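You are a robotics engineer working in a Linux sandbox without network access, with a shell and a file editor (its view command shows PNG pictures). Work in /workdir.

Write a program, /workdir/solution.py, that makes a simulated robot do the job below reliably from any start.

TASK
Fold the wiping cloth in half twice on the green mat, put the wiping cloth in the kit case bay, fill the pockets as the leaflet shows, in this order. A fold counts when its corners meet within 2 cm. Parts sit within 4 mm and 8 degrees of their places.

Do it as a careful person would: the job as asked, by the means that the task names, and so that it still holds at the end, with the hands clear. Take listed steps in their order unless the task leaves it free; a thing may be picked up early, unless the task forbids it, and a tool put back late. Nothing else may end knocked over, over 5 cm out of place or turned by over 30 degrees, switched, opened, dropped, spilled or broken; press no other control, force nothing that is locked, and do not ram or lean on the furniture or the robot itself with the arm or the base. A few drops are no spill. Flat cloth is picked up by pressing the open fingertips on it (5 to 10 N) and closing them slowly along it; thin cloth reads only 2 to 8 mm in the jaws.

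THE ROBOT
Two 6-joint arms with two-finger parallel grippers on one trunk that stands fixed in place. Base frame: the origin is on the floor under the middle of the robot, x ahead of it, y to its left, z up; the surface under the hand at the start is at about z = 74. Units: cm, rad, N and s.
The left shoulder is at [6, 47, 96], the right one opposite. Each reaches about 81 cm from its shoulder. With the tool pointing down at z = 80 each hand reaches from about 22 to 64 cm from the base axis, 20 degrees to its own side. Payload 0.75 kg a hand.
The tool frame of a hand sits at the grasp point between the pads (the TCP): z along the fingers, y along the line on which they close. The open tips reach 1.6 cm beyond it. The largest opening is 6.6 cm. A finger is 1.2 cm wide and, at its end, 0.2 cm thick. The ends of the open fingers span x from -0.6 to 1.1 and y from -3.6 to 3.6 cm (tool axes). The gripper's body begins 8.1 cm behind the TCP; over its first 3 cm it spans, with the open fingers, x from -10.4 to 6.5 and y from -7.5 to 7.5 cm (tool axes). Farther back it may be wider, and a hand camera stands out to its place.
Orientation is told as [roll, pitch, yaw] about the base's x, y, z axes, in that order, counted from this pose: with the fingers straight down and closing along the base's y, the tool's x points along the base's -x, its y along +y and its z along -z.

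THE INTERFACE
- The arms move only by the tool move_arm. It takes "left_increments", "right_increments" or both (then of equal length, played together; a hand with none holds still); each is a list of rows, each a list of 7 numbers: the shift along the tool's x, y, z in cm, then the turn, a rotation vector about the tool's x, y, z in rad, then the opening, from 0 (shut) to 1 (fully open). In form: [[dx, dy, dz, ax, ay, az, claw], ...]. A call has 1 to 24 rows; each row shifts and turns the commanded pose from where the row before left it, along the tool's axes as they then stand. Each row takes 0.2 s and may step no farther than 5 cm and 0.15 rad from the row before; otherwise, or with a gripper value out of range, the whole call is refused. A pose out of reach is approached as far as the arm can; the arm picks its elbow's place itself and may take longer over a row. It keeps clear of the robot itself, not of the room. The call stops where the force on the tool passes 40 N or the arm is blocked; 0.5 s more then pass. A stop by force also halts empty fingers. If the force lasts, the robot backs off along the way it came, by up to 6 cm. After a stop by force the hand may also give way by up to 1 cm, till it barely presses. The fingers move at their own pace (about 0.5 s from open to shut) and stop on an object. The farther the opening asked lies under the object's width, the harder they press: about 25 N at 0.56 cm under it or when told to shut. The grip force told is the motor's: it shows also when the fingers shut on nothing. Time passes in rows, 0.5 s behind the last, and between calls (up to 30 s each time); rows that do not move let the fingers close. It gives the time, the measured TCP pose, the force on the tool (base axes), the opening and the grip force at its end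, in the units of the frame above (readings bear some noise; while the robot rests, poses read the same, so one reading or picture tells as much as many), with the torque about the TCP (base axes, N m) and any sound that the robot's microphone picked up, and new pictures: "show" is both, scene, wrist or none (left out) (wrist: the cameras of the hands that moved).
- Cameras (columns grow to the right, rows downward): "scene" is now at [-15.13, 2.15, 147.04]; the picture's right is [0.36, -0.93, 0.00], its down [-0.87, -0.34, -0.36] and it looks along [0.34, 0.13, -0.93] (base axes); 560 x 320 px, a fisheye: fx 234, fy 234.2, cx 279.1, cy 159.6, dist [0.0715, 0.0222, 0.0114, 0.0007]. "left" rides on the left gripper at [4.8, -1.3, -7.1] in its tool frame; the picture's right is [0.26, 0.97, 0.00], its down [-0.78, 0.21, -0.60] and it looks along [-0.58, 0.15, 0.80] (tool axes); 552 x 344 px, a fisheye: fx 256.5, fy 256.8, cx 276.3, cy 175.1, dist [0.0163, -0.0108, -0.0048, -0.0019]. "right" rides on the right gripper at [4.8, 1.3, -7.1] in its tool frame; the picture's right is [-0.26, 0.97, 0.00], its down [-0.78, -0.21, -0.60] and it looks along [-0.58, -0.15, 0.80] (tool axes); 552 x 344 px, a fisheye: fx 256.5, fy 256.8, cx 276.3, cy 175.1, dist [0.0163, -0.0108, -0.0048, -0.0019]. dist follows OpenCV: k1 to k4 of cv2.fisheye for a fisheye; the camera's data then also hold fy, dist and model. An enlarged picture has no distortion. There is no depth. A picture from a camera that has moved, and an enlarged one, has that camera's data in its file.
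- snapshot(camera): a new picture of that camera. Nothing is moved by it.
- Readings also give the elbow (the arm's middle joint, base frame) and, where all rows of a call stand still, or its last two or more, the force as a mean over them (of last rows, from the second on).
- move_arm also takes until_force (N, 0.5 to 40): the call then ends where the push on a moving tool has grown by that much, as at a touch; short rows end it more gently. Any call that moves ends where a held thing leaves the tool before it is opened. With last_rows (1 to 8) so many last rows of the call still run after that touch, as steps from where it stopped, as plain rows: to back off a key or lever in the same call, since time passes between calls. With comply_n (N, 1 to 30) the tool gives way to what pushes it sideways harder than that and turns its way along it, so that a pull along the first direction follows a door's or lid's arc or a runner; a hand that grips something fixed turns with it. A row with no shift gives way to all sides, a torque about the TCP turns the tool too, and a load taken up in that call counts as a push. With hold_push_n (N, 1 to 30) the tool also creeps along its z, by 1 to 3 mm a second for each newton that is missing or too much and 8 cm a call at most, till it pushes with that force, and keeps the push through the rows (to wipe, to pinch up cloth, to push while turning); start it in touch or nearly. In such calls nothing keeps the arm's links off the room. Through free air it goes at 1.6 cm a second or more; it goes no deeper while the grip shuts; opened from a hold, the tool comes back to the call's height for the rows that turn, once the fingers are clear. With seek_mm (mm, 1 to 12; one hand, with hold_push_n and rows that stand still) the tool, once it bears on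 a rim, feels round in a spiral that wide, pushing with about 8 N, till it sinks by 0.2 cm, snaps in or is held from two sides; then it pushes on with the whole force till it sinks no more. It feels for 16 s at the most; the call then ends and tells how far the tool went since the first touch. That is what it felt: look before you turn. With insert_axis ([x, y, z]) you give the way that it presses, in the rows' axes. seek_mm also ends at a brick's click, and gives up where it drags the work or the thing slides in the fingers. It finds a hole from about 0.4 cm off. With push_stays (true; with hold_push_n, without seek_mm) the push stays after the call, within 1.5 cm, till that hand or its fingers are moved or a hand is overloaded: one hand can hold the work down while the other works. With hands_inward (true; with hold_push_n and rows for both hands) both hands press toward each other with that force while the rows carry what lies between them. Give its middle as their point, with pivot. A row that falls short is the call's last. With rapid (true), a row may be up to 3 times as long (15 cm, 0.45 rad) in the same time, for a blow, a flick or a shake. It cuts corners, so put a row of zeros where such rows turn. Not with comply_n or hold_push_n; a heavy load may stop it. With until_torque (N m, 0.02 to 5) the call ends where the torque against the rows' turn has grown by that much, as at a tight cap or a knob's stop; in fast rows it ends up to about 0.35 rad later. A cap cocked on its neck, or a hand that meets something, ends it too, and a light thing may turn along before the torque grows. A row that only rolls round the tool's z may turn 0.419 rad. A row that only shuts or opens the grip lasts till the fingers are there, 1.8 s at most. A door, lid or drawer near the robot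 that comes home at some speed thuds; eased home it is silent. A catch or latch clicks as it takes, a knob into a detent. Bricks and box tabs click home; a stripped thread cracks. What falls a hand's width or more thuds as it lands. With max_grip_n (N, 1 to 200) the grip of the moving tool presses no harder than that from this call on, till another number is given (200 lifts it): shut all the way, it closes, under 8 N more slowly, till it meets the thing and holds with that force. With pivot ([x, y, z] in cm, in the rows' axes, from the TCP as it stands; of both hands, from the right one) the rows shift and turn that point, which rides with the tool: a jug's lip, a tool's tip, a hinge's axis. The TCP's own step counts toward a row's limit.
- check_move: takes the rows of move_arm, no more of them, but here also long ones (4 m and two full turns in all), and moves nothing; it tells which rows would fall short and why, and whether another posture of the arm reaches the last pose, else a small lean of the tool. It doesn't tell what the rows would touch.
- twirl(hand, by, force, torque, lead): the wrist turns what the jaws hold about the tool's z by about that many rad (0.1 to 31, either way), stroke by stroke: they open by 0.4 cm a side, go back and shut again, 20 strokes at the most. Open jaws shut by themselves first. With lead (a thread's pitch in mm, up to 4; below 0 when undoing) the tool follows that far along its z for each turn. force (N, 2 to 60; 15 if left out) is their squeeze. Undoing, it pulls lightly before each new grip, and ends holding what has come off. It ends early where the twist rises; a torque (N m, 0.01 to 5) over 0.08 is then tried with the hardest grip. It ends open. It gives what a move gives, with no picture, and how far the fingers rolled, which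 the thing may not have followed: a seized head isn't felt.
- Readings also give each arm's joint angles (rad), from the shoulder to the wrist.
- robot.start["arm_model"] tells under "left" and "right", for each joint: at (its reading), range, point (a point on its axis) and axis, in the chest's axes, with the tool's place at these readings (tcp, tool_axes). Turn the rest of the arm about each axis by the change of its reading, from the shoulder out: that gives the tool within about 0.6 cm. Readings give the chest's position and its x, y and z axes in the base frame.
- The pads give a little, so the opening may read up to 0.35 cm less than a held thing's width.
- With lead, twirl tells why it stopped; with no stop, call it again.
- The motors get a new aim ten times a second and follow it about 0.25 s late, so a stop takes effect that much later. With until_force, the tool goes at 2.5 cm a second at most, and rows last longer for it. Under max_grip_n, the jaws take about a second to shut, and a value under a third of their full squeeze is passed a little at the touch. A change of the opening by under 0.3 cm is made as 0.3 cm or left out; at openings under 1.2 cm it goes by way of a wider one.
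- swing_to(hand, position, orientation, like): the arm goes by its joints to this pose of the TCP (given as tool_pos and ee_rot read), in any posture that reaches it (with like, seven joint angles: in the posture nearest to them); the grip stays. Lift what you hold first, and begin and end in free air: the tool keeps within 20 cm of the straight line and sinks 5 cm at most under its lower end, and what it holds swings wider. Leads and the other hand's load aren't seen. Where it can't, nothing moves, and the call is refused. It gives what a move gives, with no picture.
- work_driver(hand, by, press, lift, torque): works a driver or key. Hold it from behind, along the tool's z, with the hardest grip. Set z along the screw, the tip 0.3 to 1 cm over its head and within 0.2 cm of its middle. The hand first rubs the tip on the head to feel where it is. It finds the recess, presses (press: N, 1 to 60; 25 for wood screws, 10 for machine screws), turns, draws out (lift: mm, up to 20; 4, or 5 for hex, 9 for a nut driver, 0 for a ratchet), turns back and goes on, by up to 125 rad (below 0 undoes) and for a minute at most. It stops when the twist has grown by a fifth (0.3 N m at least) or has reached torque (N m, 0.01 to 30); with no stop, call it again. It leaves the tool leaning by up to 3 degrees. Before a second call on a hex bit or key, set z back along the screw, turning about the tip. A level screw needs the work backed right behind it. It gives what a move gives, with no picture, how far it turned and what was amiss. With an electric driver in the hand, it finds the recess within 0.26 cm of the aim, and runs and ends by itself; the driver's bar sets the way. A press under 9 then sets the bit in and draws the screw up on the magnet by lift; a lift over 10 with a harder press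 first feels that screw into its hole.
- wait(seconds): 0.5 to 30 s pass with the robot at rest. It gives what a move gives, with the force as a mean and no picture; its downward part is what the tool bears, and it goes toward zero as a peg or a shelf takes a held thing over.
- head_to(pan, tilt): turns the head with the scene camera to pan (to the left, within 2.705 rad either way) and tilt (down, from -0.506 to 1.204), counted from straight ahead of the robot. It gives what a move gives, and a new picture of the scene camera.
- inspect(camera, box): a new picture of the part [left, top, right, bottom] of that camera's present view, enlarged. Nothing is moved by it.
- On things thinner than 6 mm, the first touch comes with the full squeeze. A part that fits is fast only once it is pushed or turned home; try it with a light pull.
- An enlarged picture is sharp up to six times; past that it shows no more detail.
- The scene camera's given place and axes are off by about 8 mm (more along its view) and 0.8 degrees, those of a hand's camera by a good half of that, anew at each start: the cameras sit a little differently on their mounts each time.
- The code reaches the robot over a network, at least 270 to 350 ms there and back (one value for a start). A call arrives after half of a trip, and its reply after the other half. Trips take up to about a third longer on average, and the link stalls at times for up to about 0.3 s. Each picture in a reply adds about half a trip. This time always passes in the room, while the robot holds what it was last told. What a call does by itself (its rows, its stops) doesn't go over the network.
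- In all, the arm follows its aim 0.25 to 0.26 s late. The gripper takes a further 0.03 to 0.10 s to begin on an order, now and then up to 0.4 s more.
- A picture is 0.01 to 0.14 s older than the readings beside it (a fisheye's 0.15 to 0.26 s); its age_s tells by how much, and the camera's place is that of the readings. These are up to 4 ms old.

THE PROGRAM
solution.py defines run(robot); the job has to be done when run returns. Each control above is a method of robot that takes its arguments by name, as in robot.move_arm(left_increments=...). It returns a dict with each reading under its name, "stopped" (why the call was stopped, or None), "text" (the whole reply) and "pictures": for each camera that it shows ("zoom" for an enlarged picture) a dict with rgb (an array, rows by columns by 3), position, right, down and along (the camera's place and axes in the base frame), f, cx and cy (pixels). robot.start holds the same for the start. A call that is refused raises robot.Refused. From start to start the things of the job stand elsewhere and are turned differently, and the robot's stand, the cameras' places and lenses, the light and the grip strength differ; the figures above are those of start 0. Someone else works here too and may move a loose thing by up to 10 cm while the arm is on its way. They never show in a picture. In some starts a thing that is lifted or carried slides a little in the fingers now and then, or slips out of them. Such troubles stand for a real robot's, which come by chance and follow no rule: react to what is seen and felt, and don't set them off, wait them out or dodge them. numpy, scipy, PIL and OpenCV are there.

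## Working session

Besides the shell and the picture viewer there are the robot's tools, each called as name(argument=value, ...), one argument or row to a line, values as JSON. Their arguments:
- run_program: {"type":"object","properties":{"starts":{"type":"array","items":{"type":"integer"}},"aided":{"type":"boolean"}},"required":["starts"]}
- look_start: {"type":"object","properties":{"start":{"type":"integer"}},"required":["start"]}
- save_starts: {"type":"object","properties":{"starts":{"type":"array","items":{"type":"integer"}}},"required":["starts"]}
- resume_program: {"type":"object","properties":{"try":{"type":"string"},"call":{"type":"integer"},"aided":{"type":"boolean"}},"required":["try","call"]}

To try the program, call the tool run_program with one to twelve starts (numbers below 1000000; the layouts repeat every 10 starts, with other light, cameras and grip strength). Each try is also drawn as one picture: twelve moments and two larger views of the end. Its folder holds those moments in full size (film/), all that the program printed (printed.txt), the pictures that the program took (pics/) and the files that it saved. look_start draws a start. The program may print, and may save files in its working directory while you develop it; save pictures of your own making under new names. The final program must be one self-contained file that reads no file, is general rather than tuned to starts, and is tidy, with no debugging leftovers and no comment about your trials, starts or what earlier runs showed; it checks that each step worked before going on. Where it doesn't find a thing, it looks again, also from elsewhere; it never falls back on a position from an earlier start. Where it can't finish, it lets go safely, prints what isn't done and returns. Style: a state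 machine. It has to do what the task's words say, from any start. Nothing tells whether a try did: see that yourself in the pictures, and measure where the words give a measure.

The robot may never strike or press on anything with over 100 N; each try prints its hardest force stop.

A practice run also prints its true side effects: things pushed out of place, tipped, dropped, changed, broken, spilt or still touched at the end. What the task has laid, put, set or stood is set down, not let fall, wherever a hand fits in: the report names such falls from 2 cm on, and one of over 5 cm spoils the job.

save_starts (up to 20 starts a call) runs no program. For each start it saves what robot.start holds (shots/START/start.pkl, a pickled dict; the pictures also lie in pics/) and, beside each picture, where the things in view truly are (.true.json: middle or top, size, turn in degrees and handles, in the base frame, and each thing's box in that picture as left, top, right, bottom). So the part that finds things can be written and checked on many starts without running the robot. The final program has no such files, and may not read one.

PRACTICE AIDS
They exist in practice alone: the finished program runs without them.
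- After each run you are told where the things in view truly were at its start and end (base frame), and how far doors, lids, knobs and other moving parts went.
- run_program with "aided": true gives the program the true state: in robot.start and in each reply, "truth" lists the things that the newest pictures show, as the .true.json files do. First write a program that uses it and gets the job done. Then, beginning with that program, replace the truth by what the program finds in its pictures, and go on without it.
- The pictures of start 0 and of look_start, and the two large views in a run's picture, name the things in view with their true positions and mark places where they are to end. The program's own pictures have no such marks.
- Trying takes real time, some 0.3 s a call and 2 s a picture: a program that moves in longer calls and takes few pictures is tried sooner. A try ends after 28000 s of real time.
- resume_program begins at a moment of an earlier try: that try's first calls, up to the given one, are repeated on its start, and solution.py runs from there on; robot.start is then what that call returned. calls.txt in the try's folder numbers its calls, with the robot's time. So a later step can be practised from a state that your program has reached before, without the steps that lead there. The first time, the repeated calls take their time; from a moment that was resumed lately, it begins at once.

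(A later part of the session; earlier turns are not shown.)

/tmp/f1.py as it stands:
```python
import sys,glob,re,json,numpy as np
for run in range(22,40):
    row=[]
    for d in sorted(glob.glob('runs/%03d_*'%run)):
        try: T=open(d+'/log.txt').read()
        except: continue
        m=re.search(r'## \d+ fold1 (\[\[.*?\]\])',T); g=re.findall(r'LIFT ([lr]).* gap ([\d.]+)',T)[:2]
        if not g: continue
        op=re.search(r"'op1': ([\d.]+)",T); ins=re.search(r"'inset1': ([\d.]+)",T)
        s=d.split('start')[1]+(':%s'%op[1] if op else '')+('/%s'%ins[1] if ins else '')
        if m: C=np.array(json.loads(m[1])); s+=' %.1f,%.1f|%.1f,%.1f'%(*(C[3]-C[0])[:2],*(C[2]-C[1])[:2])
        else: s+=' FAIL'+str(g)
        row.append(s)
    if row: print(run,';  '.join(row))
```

```bash
cd /workdir; ls; wc -l src/*.py dev/*.py; cat src/10_geom.py
```

```text
__pycache__
dev
pics
runs
shots
solution.py
src
start0
view
   138 src/10_geom.py
   213 src/20_arm.py
   144 src/30_mat.py
   378 src/40_cloth.py
   290 src/50_parts.py
   120 src/60_grips.py
   131 src/70_moves.py
    14 dev/a1.py
    20 dev/a2.py
     9 dev/a3.py
    36 dev/a4.py
    12 dev/an6.py
    44 dev/base.py
    35 dev/common.py
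    20 dev/dry.py
    26 dev/e1.py
    61 dev/e10.py
    72 dev/e11.py
    34 dev/e12.py
    25 dev/e13.py
    26 dev/e14.py
     5 dev/e15.py
    13 dev/e16.py
    15 dev/e17.py
    17 dev/e18.py
    20 dev/e19.py
    52 dev/e2.py
    17 dev/e20.py
    60 dev/e3.py
    44 dev/e4.py
    38 dev/e5.py
    37 dev/e6.py
    59 dev/e7.py
    71 dev/e8.py
    36 dev/e9.py
     7 dev/f1.py
    13 dev/g1.py
    14 dev/gf.py
    28 dev/held_t.py
    19 dev/ins.py
    12 dev/ins2.py
    22 dev/ins3.py
    27 dev/k.py
    22 dev/kin.py
    29 dev/kp.py
    40 dev/load.py
    14 dev/mont.py
    16 dev/mouth.py
    16 dev/mouth2.py
    18 dev/mv.py
    15 dev/off.py
   266 dev/old_cloth_031.py
   230 dev/old_cloth_032.py
   270 dev/old_cloth_033.py
   276 dev/old_cloth_034.py
   286 dev/old_cloth_035.py
   345 dev/old_cloth_037.py
   371 dev/old_cloth_039.py
   362 dev/old_cloth_041.py
   378 dev/old_cloth_043.py
    23 dev/overview.py
    26 dev/p0.py
    99 dev/p1.py
    11 dev/pic.py
    25 dev/plan_t.py
    52 dev/prim.py
    74 dev/prim2.py
    62 dev/prim3.py
    18 dev/prim4.py
    40 dev/prim5.py
    38 dev/prim6.py
    68 dev/prim7.py
    73 dev/prim8.py
    20 dev/prof.py
     7 dev/res.py
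    17 dev/sh.py
    18 dev/sh1.py
    20 dev/sh2.py
    21 dev/sh3.py
    35 dev/spy.py
     9 dev/st.py
    15 dev/t_cal.py
    17 dev/tip.py
    57 dev/vis0.py
    74 dev/xlib.py
  6347 total
import copy
from collections import namedtuple

import cv2
import numpy as np
from scipy import ndimage
from scipy.optimize import least_squares
from scipy.spatial.transform import Rotation

# Lengths are in cm and angles in rad. The work frame is the base frame with the table top at TABLE.
TABLE = 74.0
MAT_SIDE = 44.0
AHEAD, LEFT, UP = np.eye(3)
STILL = np.zeros(3)
TOOL_DOWN = np.diag([-1.0, 1.0, -1.0])
FULL_GAP = 6.6
TIP = 1.6
SAFE_HEIGHT = TABLE + 12.0
TAKING_ROOM, LEAVING_ROOM = 2.2, 1.2


class Trouble(Exception):
    """A step cannot be done."""


# ---------------------------------------------------------------- geometry

Pose = namedtuple("Pose", "p R")


def turn(vector):
    return Rotation.from_rotvec(vector).as_matrix()


def turn_of(matrix):
    return Rotation.from_matrix(matrix).as_rotvec()


def ry(angle):
    c, s = np.cos(angle), np.sin(angle)
    return np.array([[c, 0, s], [0, 1, 0], [-s, 0, c]])


def rz(angle):
    c, s = np.cos(angle), np.sin(angle)
    return np.array([[c, -s, 0], [s, c, 0], [0, 0, 1]])


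def norm(vector):
    return np.linalg.norm(vector, axis=-1)


def unit(vector):
    return np.asarray(vector, float) / (norm(vector)[..., None] + 1e-12)


def at(point, z):
    """The point at another height."""
    return np.array([point[0], point[1], z], float)


def heading(vector):
    return np.arctan2(vector[1], vector[0])


def toward(angle):
    return np.array([np.cos(angle), np.sin(angle), 0.0])


def left_of(direction):
    return np.cross(UP, direction)


def tilt(direction, angle):
    """The turn that swings a downward tool's fingertips toward this level direction."""
    return turn(np.cross(direction, UP) * angle)


def tipped(tip, R):
    """The pose that has its fingertips at this point."""
    return Pose(tip - R[:, 2] * TIP, R)


def raised(pose, height):
    return Pose(pose.p + UP * height, pose.R)


def wrap(angle, period=2 * np.pi):
    return (angle + period / 2) % period - period / 2


class View:
    """A picture with its camera, fisheye or pinhole."""

    def __init__(self, picture):
        self.rgb = np.asarray(picture["rgb"], np.float32)
        u, _, v = np.linalg.svd(np.array([picture["right"], picture["down"], picture["along"]], float).T)
        self.told = self.pose = Pose(np.array(picture["position"], float), u @ v)
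        self.focal = np.array([picture["f"], picture.get("fy", picture["f"])], float)
        self.centre = np.array([picture["cx"], picture["cy"]], float)
        self.dist = picture.get("dist")

    def placed(self, pose):
        other = copy.copy(self)
        other.pose = pose
        return other

    def stretch(self, angle):
        square, k = angle * angle, self.dist
        return 1 + square * (k[0] + square * (k[1] + square * (k[2] + square * k[3])))

    def project(self, points):
        d = (np.asarray(points, float) - self.pose.p) @ self.pose.R
        if self.dist is None:
            return self.centre + self.focal * d[..., :2] / np.maximum(d[..., 2:], 1e-3)
        radius = np.hypot(d[..., 0], d[..., 1]) + 1e-12
        angle = np.minimum(np.arctan2(radius, d[..., 2]), 1.45)
        return self.centre + self.focal * d[..., :2] * (angle * self.stretch(angle) / radius)[..., None]

    def ray(self, pixels):
        m = (np.asarray(pixels, float) - self.centre) / self.focal
        if self.dist is None:
            d = np.concatenate([m, np.ones_like(m[..., :1])], -1)
        else:
            angle = bent = norm(m) + 1e-12
            for _ in range(12):
                angle = bent / self.stretch(np.minimum(angle, 1.45))
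            d = np.concatenate([m * (np.sin(angle) / bent)[..., None], np.cos(angle)[..., None]], -1)
        return unit(d) @ self.pose.R.T

    def hit(self, pixels, z):
        """Where the rays of these pixels meet the level z."""
        d = self.ray(pixels)
        return self.pose.p + d * (z - self.pose.p[2]) / np.minimum(d[..., 2:], -1e-3)


def sample(image, pixels, outside=0.0):
    return ndimage.map_coordinates(image, [pixels[..., 1], pixels[..., 0]], order=1, cval=outside)
```

```bash
cd /workdir; cat src/20_arm.py
```

```text
# ---------------------------------------------------------------- arms

class Arm:
    """Kinematics of one arm, and the error between its readings and its true pose."""

    UPPER, FORE, HAND = np.array([6.0, 0.0, 30.0]), 30.0, 19.97
    # Spread of the error: camera shift and turn on its mount, then the six joints' offsets.
    SPREAD = np.array([0.5] * 3 + [0.008] * 3 + [0.02] * 3 + [0.04] * 3)
    # Joint ranges, with the wrist kept bent away from its singular posture.
    LOW, HIGH = np.array([-3.0, -1.8, 0.05, -2.2, 0.2, -2.9]), np.array([3.0, 1.2, 3.0, 2.2, 2.15, 2.9])

    def __init__(self, name, start):
        self.name = name
        self.side = 1 if name == "left" else -1
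        self.shoulder = np.array([6.0, 47.0 * self.side, 96.0])
        self.error = np.zeros(12)
        self.rise = 0.0
        self.update(start)
        self.aim = self.read.R
        self.opening = FULL_GAP if self.gap > FULL_GAP - 0.3 else self.gap
        self.whole = View(start["pictures"][name])
        camera = self.whole.told
        self.mount = Pose(self.read.R.T @ (camera.p - self.read.p), self.read.R.T @ camera.R)

    def update(self, reply):
        value = lambda key: np.array(reply[f"{self.name}_{key}"], float)
        self.read = Pose(value("tool_pos"), Rotation.from_euler("xyz", value("ee_rot")).as_matrix() @ TOOL_DOWN)
        self.gap, self.squeeze = float(value("finger_gap")), float(value("grip_force"))
        self.force, self.torque = value("force"), value("torque")
        self.angles = value("joint angles")

    def forward(self, q):
        upper = rz(q[0]) @ ry(q[1])
        fore = upper @ ry(q[2])
        tool = fore @ rz(q[3]) @ ry(q[4]) @ rz(q[5])
        return Pose(self.shoulder + upper @ self.UPPER + fore[:, 2] * self.FORE + tool[:, 2] * self.HAND, tool)

    def inverse(self, pose):
        wrist = pose.p - pose.R[:, 2] * self.HAND - self.shoulder
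        upper, offset = norm(self.UPPER), np.arctan2(self.UPPER[0], self.UPPER[2])
        bend = np.arccos(np.clip((wrist @ wrist - upper ** 2 - self.FORE ** 2) / (2 * upper * self.FORE), -1, 1))
        lean = np.arctan2(norm(wrist[:2]), wrist[2]) - np.arctan2(self.FORE * np.sin(bend),
                                                                  upper + self.FORE * np.cos(bend))
        m = (rz(heading(wrist)) @ ry(lean + bend)).T @ pose.R
        return np.array([heading(wrist), lean - offset, bend + offset, np.arctan2(m[1, 2], m[0, 2]),
                         np.arccos(np.clip(m[2, 2], -1, 1)), np.arctan2(m[2, 1], -m[2, 0])])

    def true_of(self, read):
        pose = self.forward(self.inverse(read) + self.error[6:])
        return Pose(pose.p + UP * self.rise, pose.R)

    def reading_of(self, pose):
        """The reading that the arm gives when it truly is at this pose."""
        read = pose
        for _ in range(3):
            true, model = self.true_of(read), self.forward(self.inverse(read))
            read = Pose(pose.p - true.p + model.p, pose.R @ true.R.T @ model.R)
        return read

    @property
    def pose(self):
        return self.true_of(self.read)

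    def tool_in(self, view):
        """The true pose of the tool when its camera took this view."""
        R = view.told.R @ self.mount.R.T
        return self.true_of(Pose(view.told.p - R @ self.mount.p, R))

    def camera_at(self, tool):
        return Pose(tool.p + tool.R @ (self.mount.p + self.error[:3]), tool.R @ turn(self.error[3:6]) @ self.mount.R)

    def bearing(self, point):
        return heading(point - self.shoulder)

    @property
    def tip(self):
        pose = self.pose
        return pose.p + pose.R[:, 2] * TIP

    def reaches(self, pose):
        return norm(pose.p - pose.R[:, 2] * self.HAND - self.shoulder) < 59.3 and self.inverse(pose)[1] < 1.17

    def margin(self, pose):
        """How far, in rad, the joints are from their limits at this pose."""
        q = self.inverse(pose)
        return min((q - self.LOW).min(), (self.HIGH - q).min()) if self.reaches(pose) else -1.0

    def swing(self, goal):
        """Poses that lead to the goal with the joints turning evenly."""
        begin, end = self.inverse(self.pose), self.inverse(goal)
        return [self.forward(q) for q in np.linspace(begin, end, int(abs(end - begin).max() / 0.12) + 2)[1:]]

    def lean_for(self, tips, R, direction, least=0.0):
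        """The least lean toward this direction with which the fingertips reach all these points."""
        for lean in np.arange(least, 1.2, 0.02):
            if all(self.reaches(tipped(tip, tilt(direction, lean) @ R)) for tip in tips):
                return lean
        raise Trouble(f"the {self.name} hand cannot reach {np.round(tips[0])}")

    def reaching(self, tip, R):
        """The pose with the fingertips at this point, leaned outward from R as far as the reach needs."""
        out, closing = toward(self.bearing(tip)), unit(at(R[:, 1], 0))
        direction = unit(out - 0.5 * closing * (out @ closing))
        return tipped(tip, tilt(direction, self.lean_for([tip], R, direction)) @ R)

    def upright(self, point, yaw, least=0.0):
        """The pose at this point with the tool turned by yaw and pointing down as nearly as it can."""
        point, R = np.asarray(point, float), rz(yaw) @ TOOL_DOWN
        out = toward(self.bearing(point))
        return Pose(point, tilt(out, self.lean_for([point - UP * TIP], R, out, least)) @ R)


class Rig:
    """The robot: moves in the work frame and corrected pictures."""

    def __init__(self, robot):
        self.robot = robot
        self.left, self.right = self.arms = [Arm(name, robot.start) for name in ("left", "right")]
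        self.scene_error = np.zeros(6)
        self.scene = View(robot.start["pictures"]["scene"])
        self.stopped = None

    def call(self, name, **arguments):
        reply = getattr(self.robot, name)(**arguments)
        if "left_tool_pos" in reply:
            for arm in self.arms:
                arm.update(reply)
        return reply

    def play(self, rows, **options):
        """Runs rows that are given in the base frame as (shift, turn, opening). True if all of them ran."""
        count = max(len(each) for each in rows.values())
        for first in range(0, count, 24):
            increments, aims = {}, {}
            for arm, each in rows.items():
                each = each + [(STILL, STILL, each[-1][2])] * (count - len(each))
                R, out = arm.aim, []
                for shift, spin, opening in each[first:first + 24]:
                    out.append([float(v) for v in (*(R.T @ shift), *(R.T @ spin), opening / FULL_GAP)])
                    R = turn(spin) @ R
                increments[arm.name + "_increments"], aims[arm] = out, (R, opening)
            reply = self.call("move_arm", **increments, **options)
            short = "out of reach" in reply["text"]
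            self.stopped = reply["stopped"] or ("out of reach" if short else None)
            for arm, (R, opening) in aims.items():
                arm.aim, arm.opening = arm.read.R if self.stopped else R, opening
            if self.stopped:
                return False
        return True

    def move(self, paths, step=4.0, still=0, opening=None, **options):
        """Takes each arm through its poses, in step, starting from where it is measured to be."""
        rows = {arm: [] for arm in paths}
        last = {arm: arm.read for arm in paths}
        gaps = {arm: arm.opening if opening is None else opening for arm in paths}
        for index in range(max(len(path) for path in paths.values())):
            legs = {}
            for arm, path in paths.items():
                goal = arm.reading_of(path[min(index, len(path) - 1)])
                legs[arm], last[arm] = (goal.p - last[arm].p, turn_of(goal.R @ last[arm].R.T)), goal
            count = int(max(max(norm(shift) / step, norm(spin) / 0.14) for shift, spin in legs.values())) + 1
            for arm, (shift, spin) in legs.items():
                rows[arm] += [(shift / count, spin / count, gaps[arm])] * count
        for arm in paths:
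            rows[arm] += [(STILL, STILL, gaps[arm])] * still
        return self.play(rows, **options)

    def settle(self, goals, tolerance=0.15, tries=3):
        """Corrects the arms until they rest at their goals."""
        for _ in range(tries):
            off = {arm: [goal] for arm, goal in goals.items()
                   if norm(goal.p - arm.pose.p) > tolerance
                   or norm(turn_of(goal.R @ arm.pose.R.T)) > tolerance / 15}
            if not off or not self.move(off, still=2):
                break

    def follow(self, plans, **options):
        """Plays each arm's (pose, opening) steps as they stand, from wherever it is."""
        rows = {}
        for arm, plan in plans.items():
            reads = [arm.reading_of(pose) for pose, _ in plan]
            rows[arm] = [(b.p - a.p, turn_of(b.R @ a.R.T), opening)
                         for a, b, (_, opening) in zip(reads, reads[1:], plan[1:])]
        return self.play(rows, **options)

    def grip(self, arms, openings, **options):
        """Steps the fingers through these openings while the arms stand still."""
        return self.play({arm: [(STILL, STILL, gap) for gap in openings] for arm in arms}, **options)

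    def corrected(self, view, arm=None):
        if arm:
            return view.placed(arm.camera_at(arm.tool_in(view)))
        p, R = view.told
        return view.placed(Pose(p + R @ self.scene_error[:3], R @ turn(self.scene_error[3:])))

    def snapshot(self, arm=None):
        name = arm.name if arm else "scene"
        return self.corrected(View(self.call("snapshot", camera=name)["pictures"][name]), arm)

    def aim_head(self, pan, tilt):
        self.scene = View(self.call("head_to", pan=pan, tilt=tilt)["pictures"]["scene"])

    def zoom(self, points, arm=None):
        """An enlarged picture of these points, from the scene camera or from an arm's."""
        whole = arm.whole.placed(arm.camera_at(arm.pose)) if arm else self.corrected(self.scene)
        pixels = whole.project(points)
        size = np.array(whole.rgb.shape[1::-1]) - 1
        low = np.clip(pixels.min(0), 0, size - 40)
        high = np.clip(pixels.max(0), low + 40, size)
        reply = self.call("inspect", camera=arm.name if arm else "scene", box=[int(v) for v in (*low, *high)])
        return self.corrected(View(reply["pictures"]["zoom"]), arm)
```

```bash
cd /workdir; cat src/30_mat.py; cat dev/base.py; cat dev/spy.py; cat dev/build.sh; cat dev/f1.py
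```

```text
# ---------------------------------------------------------------- colours and edges

def shares(view):
    """Red, green and blue as shares of each pixel's brightness."""
    return np.moveaxis(view.rgb / (view.rgb.sum(-1, keepdims=True) + 30), -1, 0)


def greenness(view):
    red, green, _ = shares(view)
    return 3 * (green - red)


def yellow_mask(view):
    red, green, blue = shares(view)
    return (green - blue > 0.17) & (red - green > -0.02) & (red - green < 0.16)


def blue_mask(view):
    red, green, blue = shares(view)
    return (blue - green > 0.08) & (blue - red > 0.15)


def largest(mask):
    labels, count = ndimage.label(mask)
    return labels == 1 + np.argmax(np.bincount(labels.ravel())[1:]) if count else mask


def pixels_of(mask):
    return np.argwhere(mask)[:, ::-1].astype(float)


def polygon_edges(corners, count):
    """Points along the sides of a level, anticlockwise polygon, with the sides' directions."""
    corners = np.asarray(corners, float)
    sides = np.roll(corners, -1, 0) - corners
    steps = (np.arange(count) + 0.5) / count
    points = corners[:, None] + sides[:, None] * steps[None, :, None]
    return points.reshape(-1, 3), np.repeat(unit(sides), count, 0)


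def rectangle(centre, yaw, length, width):
    signs = np.array([[-1, -1, 0], [1, -1, 0], [1, 1, 0], [-1, 1, 0]]) / 2
    return centre + (signs * [length, width, 0]) @ rz(yaw).T


def level_grid(centre, yaw, length, width, step):
    """A level grid of points round the centre."""
    along, across = np.meshgrid(np.arange(-length / 2, length / 2, step), np.arange(-width / 2, width / 2, step),
                                indexing="ij")
    return centre + along[..., None] * toward(yaw) + across[..., None] * toward(yaw + np.pi / 2)


def trace_edges(view, image, hidden, points, tangents, reach, least):
    """Looks across a model outline for the steepest inward rise of the image.

    Returns the edge pixels, their inward normals and which of them were found."""
    pixels = view.project(points)
    normals = unit(view.project(points + 0.05 * tangents) - pixels)[:, ::-1] * [1, -1]
    inward = view.project(points + 0.05 * np.cross(UP, tangents)) - pixels
    normals *= np.sign((inward * normals).sum(1))[:, None]
    offsets = np.arange(-reach - 2, reach + 2.1, 0.5)
    grid = pixels[:, None] + normals[:, None] * offsets[None, :, None]
    slope = 2 * ndimage.gaussian_filter1d(sample(image, grid), 2, axis=1, order=1)
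    slope[ndimage.maximum_filter1d(sample(hidden.astype(np.float32), grid, 1.0), 11, axis=1) > 0] = 0
    best = np.clip(slope.argmax(1), 1, len(offsets) - 2)
    before, peak, after = (slope[np.arange(len(points)), best + k] for k in (-1, 0, 1))
    ahead = unit(points - view.pose.p) @ view.pose.R[:, 2] > 0.3
    found = ahead & (peak > least) & (before > 0) & (after > 0) & (peak >= np.maximum(before, after))
    offset = offsets[best] + 0.25 * (before - after) / np.minimum(before - 2 * peak + after, -1e-9)
    return pixels + normals * offset[:, None], normals, found


# ---------------------------------------------------------------- the mat, and calibration on it

def mat_outline(mat):
    return polygon_edges(rectangle(at(mat, TABLE), mat[2], MAT_SIDE, MAT_SIDE), 50)


def mat_layers(view):
    """The image in which the mat's edge rises, and the mask of what may cover that edge."""
    return greenness(view), (view.rgb.max(-1) < 55) | yellow_mask(view) | blue_mask(view)


def find_mat(view):
    """The mat's middle and turn, roughly, or None."""
    green = ((greenness(view) > 0.3) & ~blue_mask(view)).astype(np.float32)
    covered = np.maximum(green, yellow_mask(view))
    best, mat = 0.8, None
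    for yaw in np.radians(np.arange(-44, 45, 2)):
        points = level_grid(np.array([46.0, 0.0, TABLE]), yaw, 90, 100, 0.5)
        score = cv2.blur(sample(covered, view.project(points)), (int(2 * MAT_SIDE),) * 2)
        if score.max() > best:
            best, mat = score.max(), np.r_[points.reshape(-1, 3)[score.argmax(), :2], yaw]
    return mat


def fit_to_mat(views, place, spread, reaches):
    """Fits unknowns so that the mat's outline falls on its edges in all the views.

    place(unknowns) gives the mat and the views' poses. Returns the unknowns and the share of edges that agree."""
    layers = [mat_layers(view) for view in views]
    unknowns = np.zeros(len(spread))
    for reach in reaches:
        mat, poses = place(unknowns)
        traces = [trace_edges(view.placed(pose), *layer, *mat_outline(mat), reach, 0.05)
                  for view, pose, layer in zip(views, poses, layers)]

        def misses(scaled):
            mat, poses = place(scaled * spread)
            points = mat_outline(mat)[0]
            return np.concatenate([((view.placed(pose).project(points[found]) - edges[found]) * normals[found]).sum(1)
                                   for view, pose, (edges, normals, found) in zip(views, poses, traces)])

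        scale = max(0.7, reach / 6)
        soften = lambda miss: np.sign(miss) * scale * np.sqrt(np.log1p((miss / scale) ** 2))
        unknowns = spread * least_squares(lambda scaled: np.r_[soften(misses(scaled)), 2 * scaled],
                                          unknowns / spread, max_nfev=12).x
    miss = misses(unknowns / spread)
    return unknowns, (abs(miss) < 1.5).sum() / (len(views) * len(mat_outline(mat)[0]))


def calibrate_arms(rig, mat, views):
    """Finds the arms' errors and the mat's true place from (arm, view) pairs of the mat."""
    def place(unknowns):
        for k, arm in enumerate(rig.arms):
            arm.error, arm.rise = unknowns[4 + 12 * k:16 + 12 * k], unknowns[3]
        return mat + unknowns[:3], [arm.camera_at(arm.tool_in(view)) for arm, view in views]

    spread = np.r_[2.0, 2.0, 0.03, 0.25, Arm.SPREAD, Arm.SPREAD]
    unknowns, agreement = fit_to_mat([view for _, view in views], place, spread, (30, 16, 8, 4, 3))
    return place(unknowns)[0], agreement


def calibrate_scene(rig, mat, view):
    """Finds the scene camera's error from one view of the mat."""
    def place(unknowns):
        rig.scene_error = unknowns
        return mat, [rig.corrected(view).pose]

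    unknowns, agreement = fit_to_mat([view], place, np.array([1.5] * 3 + [0.03] * 3), (24, 10, 4, 3))
    place(unknowns)
    return agreement
OPT={}
def survey(rig):
    rig.move({a:[a.upright([30,45*a.side,106],0)] for a in rig.arms})
    rig.aim_head(0,0.8)
    sc=rig.zoom(rectangle(np.array([46,4,74.]),0,56,62)); mat=find_mat(sc); V=[]
    for dx,dy,z,yaw,lean in ((-14,16,100,0,0),(-16,16,89,0,0),(-6,16,92,.7,.55),(0,17,92,2.6,0),(0,26,97,2.0,0),(-14,17,89,1.5,0)):
        rig.move({a:[a.upright(at(mat,z)+[dx,dy*a.side,0],-yaw*a.side,lean)] for a in rig.arms},still=3)
        V+=[(a,rig.snapshot(a)) for a in rig.arms]
    mat,ag=calibrate_arms(rig,mat,V); ag2=calibrate_scene(rig,mat,sc)
    note('mat',mat*[1,1,57.3],ag,ag2,'rise',rig.left.rise,'dq',*[np.degrees(a.error[6:]) for a in rig.arms])
    pickle.dump((mat,rig.scene_error,[(a.error,a.rise) for a in rig.arms]),open('cal.pkl','wb'))
    return mat
def spread(C):
    D=norm(C[:,None]-C[None]); E=norm((C[:,None]-C[None])[...,:2])
    return 'pairs %s diag %s xy %.1f'%(np.array([D[0,3],D[1,2],D[0,1],D[2,3]]).round(1),np.array([D[0,2],D[1,3]]).round(1),E.max())
def tell(rig,tag):
    t=TRUTH['wiping cloth']; C=np.array(t['own_corners'])
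    note('##',len(rig.robot.log),tag,t['own_corners'],t['lies_open'],t['top_z'],spread(C)); return C
def look(rig,tag,c,w=40):
    rig.zoom(rectangle(at(c,75),0,w,w)); return tell(rig,tag)
def rel(C,yaw=0): return ((C-at(C.mean(0),74))@rz(yaw)).round(1).tolist()
def true_bay():
    B=np.array(TRUTH['kit case bay']['top']); k=(B-TRUTH['kit case']['centre'])*[1,1,0]; ax=unit(left_of(k))
    to=min([ax,-ax,unit(k),-unit(k)],key=lambda x:abs(wrap(heading(x)+1.571))); return B,to,12.2 if abs(to@ax)>.5 else 9.7
def first(rig,mat,Y):
    park(rig); c=Cloth(rig,mat,54); tell(rig,'start'); note('seen',c.centre,c.length,c.width,c.area)
    goal=np.array([42.,(Y+c.centre[1])/2,0])
    if not fold_by_hanging(rig,c,goal): return
    c=Cloth(rig,goal,44); C=tell(rig,'fold1'); note('MISS1',(C[3]-C[0])[:2].round(1),(C[2]-C[1])[:2].round(1))
    y=c.axis(LEFT); x=-left_of(y); goal=np.array([43.2,Y,0])
    slide(rig,{a:c.centre+y*a.side*OPT['arm']+x*a.side*OPT['leadin'] for a in rig.arms},c.centre,goal,-heading(y)-OPT['over'],.3)
    c=Cloth(rig,goal,44); C=tell(rig,'turned'); note('MISS1',(C[3]-C[0])[:2].round(1),(C[2]-C[1])[:2].round(1),'len',norm(C[0]-C[1]).round(1),norm(C[2]-C[3]).round(1),heading(c.axis(AHEAD)).round(2))
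    return c
def second(rig,c,mat):
    p=at([46,c.centre[1]],0)
    if not fold_by_turning(rig,c,53-.4*(c.centre[1]-5)): return
    c=Cloth(rig,p,32,.4); C=tell(rig,'fold2'); note('MISS2',rel(C),spread(C),'off',(C[[1,2]].mean(0)-C[[0,3]].mean(0)).round(1)); return c if c.length<21 else None
def third(rig,c):
    B,to,half=true_bay(); goal=at(B-to*(half+26.3),0)
    goal+=left_of(to)*(np.clip(goal[0],35,47)-goal[0])
    twist(rig,c.centre,goal,wrap(heading(to)-heading(c.axis(-AHEAD))))
    c=Cloth(rig,goal,32,.4); C=tell(rig,'twisted'); note('MISST',rel(C,heading(to)),spread(C),wrap(heading(to)-heading(c.axis(to))).round(2),(c.centre-goal).round(1))
    B,to,half=true_bay()
    draw_into_bay(rig,c,B,to,half); C=look(rig,'bay',B,36); note('MISS3',rel(C,heading(to)),spread(C),TRUTH['wiping cloth']['lies_open'],'case',(true_bay()[0]-B).round(1))


import os, pickle, time, traceback
np.set_printoptions(precision=2, suppress=True, linewidth=220)
_out = []
def note(*a):
    if not _out: _out.append(open('log.txt', 'w', buffering=1))
    print(*a, file=_out[0])
TRUTH = {}
NO = int(os.getcwd().split('start')[-1].split('_')[0]) if 'start' in os.getcwd() else 0
class Spy:
    def __init__(s, robot):
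        s._r = robot; s.start = robot.start; s.Refused = robot.Refused; s.log = []; s._upd(robot.start); s.t0 = time.time()
        pickle.dump(robot.start, open('start.pkl', 'wb'))
    def _upd(s, r):
        for t in r.get('truth') or []: TRUTH[t['name']] = t
    def __getattr__(s, name):
        def f(**kw):
            t = time.time(); r = getattr(s._r, name)(**kw); s._upd(r)
            s.log.append(dict(n=len(s.log) + 1, name=name, kw=kw, wall=time.time() - t, r={k: v for k, v in r.items() if k != 'pictures'},
                              pics={c: {a: b for a, b in p.items() if a != 'rgb'} for c, p in (r.get('pictures') or {}).items()}))
            if r.get('stopped') or 'out of reach' in r['text']:
                note('   !!', len(s.log), name, r.get('stopped'), [l for l in r['text'].split('\n') if 'out of reach' in l])
            return r
        return f
    def save(s): pickle.dump(s.log, open('log.pkl', 'wb'))
def state(rig, tag, arms=None):
    for a in arms or rig.arms:
        P = a.pose
        note(len(rig.robot.log), tag, a.name[0], P.p, 'tilt', np.degrees(P.R[:2, 2]).round(1), 'F', a.force, 'Tx %.2f' % (P.R.T @ a.torque)[0], 'gap', a.gap, a.squeeze)
def run(robot):
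    spy = Spy(robot)
    try: main(spy)
    except Exception: note(traceback.format_exc()); print(traceback.format_exc()[-600:])
    finally: spy.save(); note('wall', time.time() - spy.t0)
#!/bin/bash
cd /workdir; cat src/[1-8]*.py dev/spy.py "$@" > solution.py; python3 -m py_compile solution.py && echo built
def main(robot):
    rig=Rig(robot); mat=survey(rig); v=NO//10%100%12; Y=[12,5,5,6,6,5,6,10,5,5][NO%10]
    F=dict(push=[[1.3,.6],[1.3,.6,.6],[1.3,.6,.6,.6]][v%3],inset=[3.5,4.5][v//3%2],flap=[3.7,4.2][v//6],hem=[3.2,2.4][v%2])
    T=dict(pin=5,saw=0,ramp=1.05,down=3)
    OPT.update(F,**T,under=3.3,spin=1,arm=12,leadin=2,spine=1.8,f1=7,op1=4.4,over=.1,bias=.01,slack=.2); note('VAR',F)
    c=first(rig,mat,Y); c=c and second(rig,c,mat)
    OPT['under']=2.8; c=c and third(rig,c)
```

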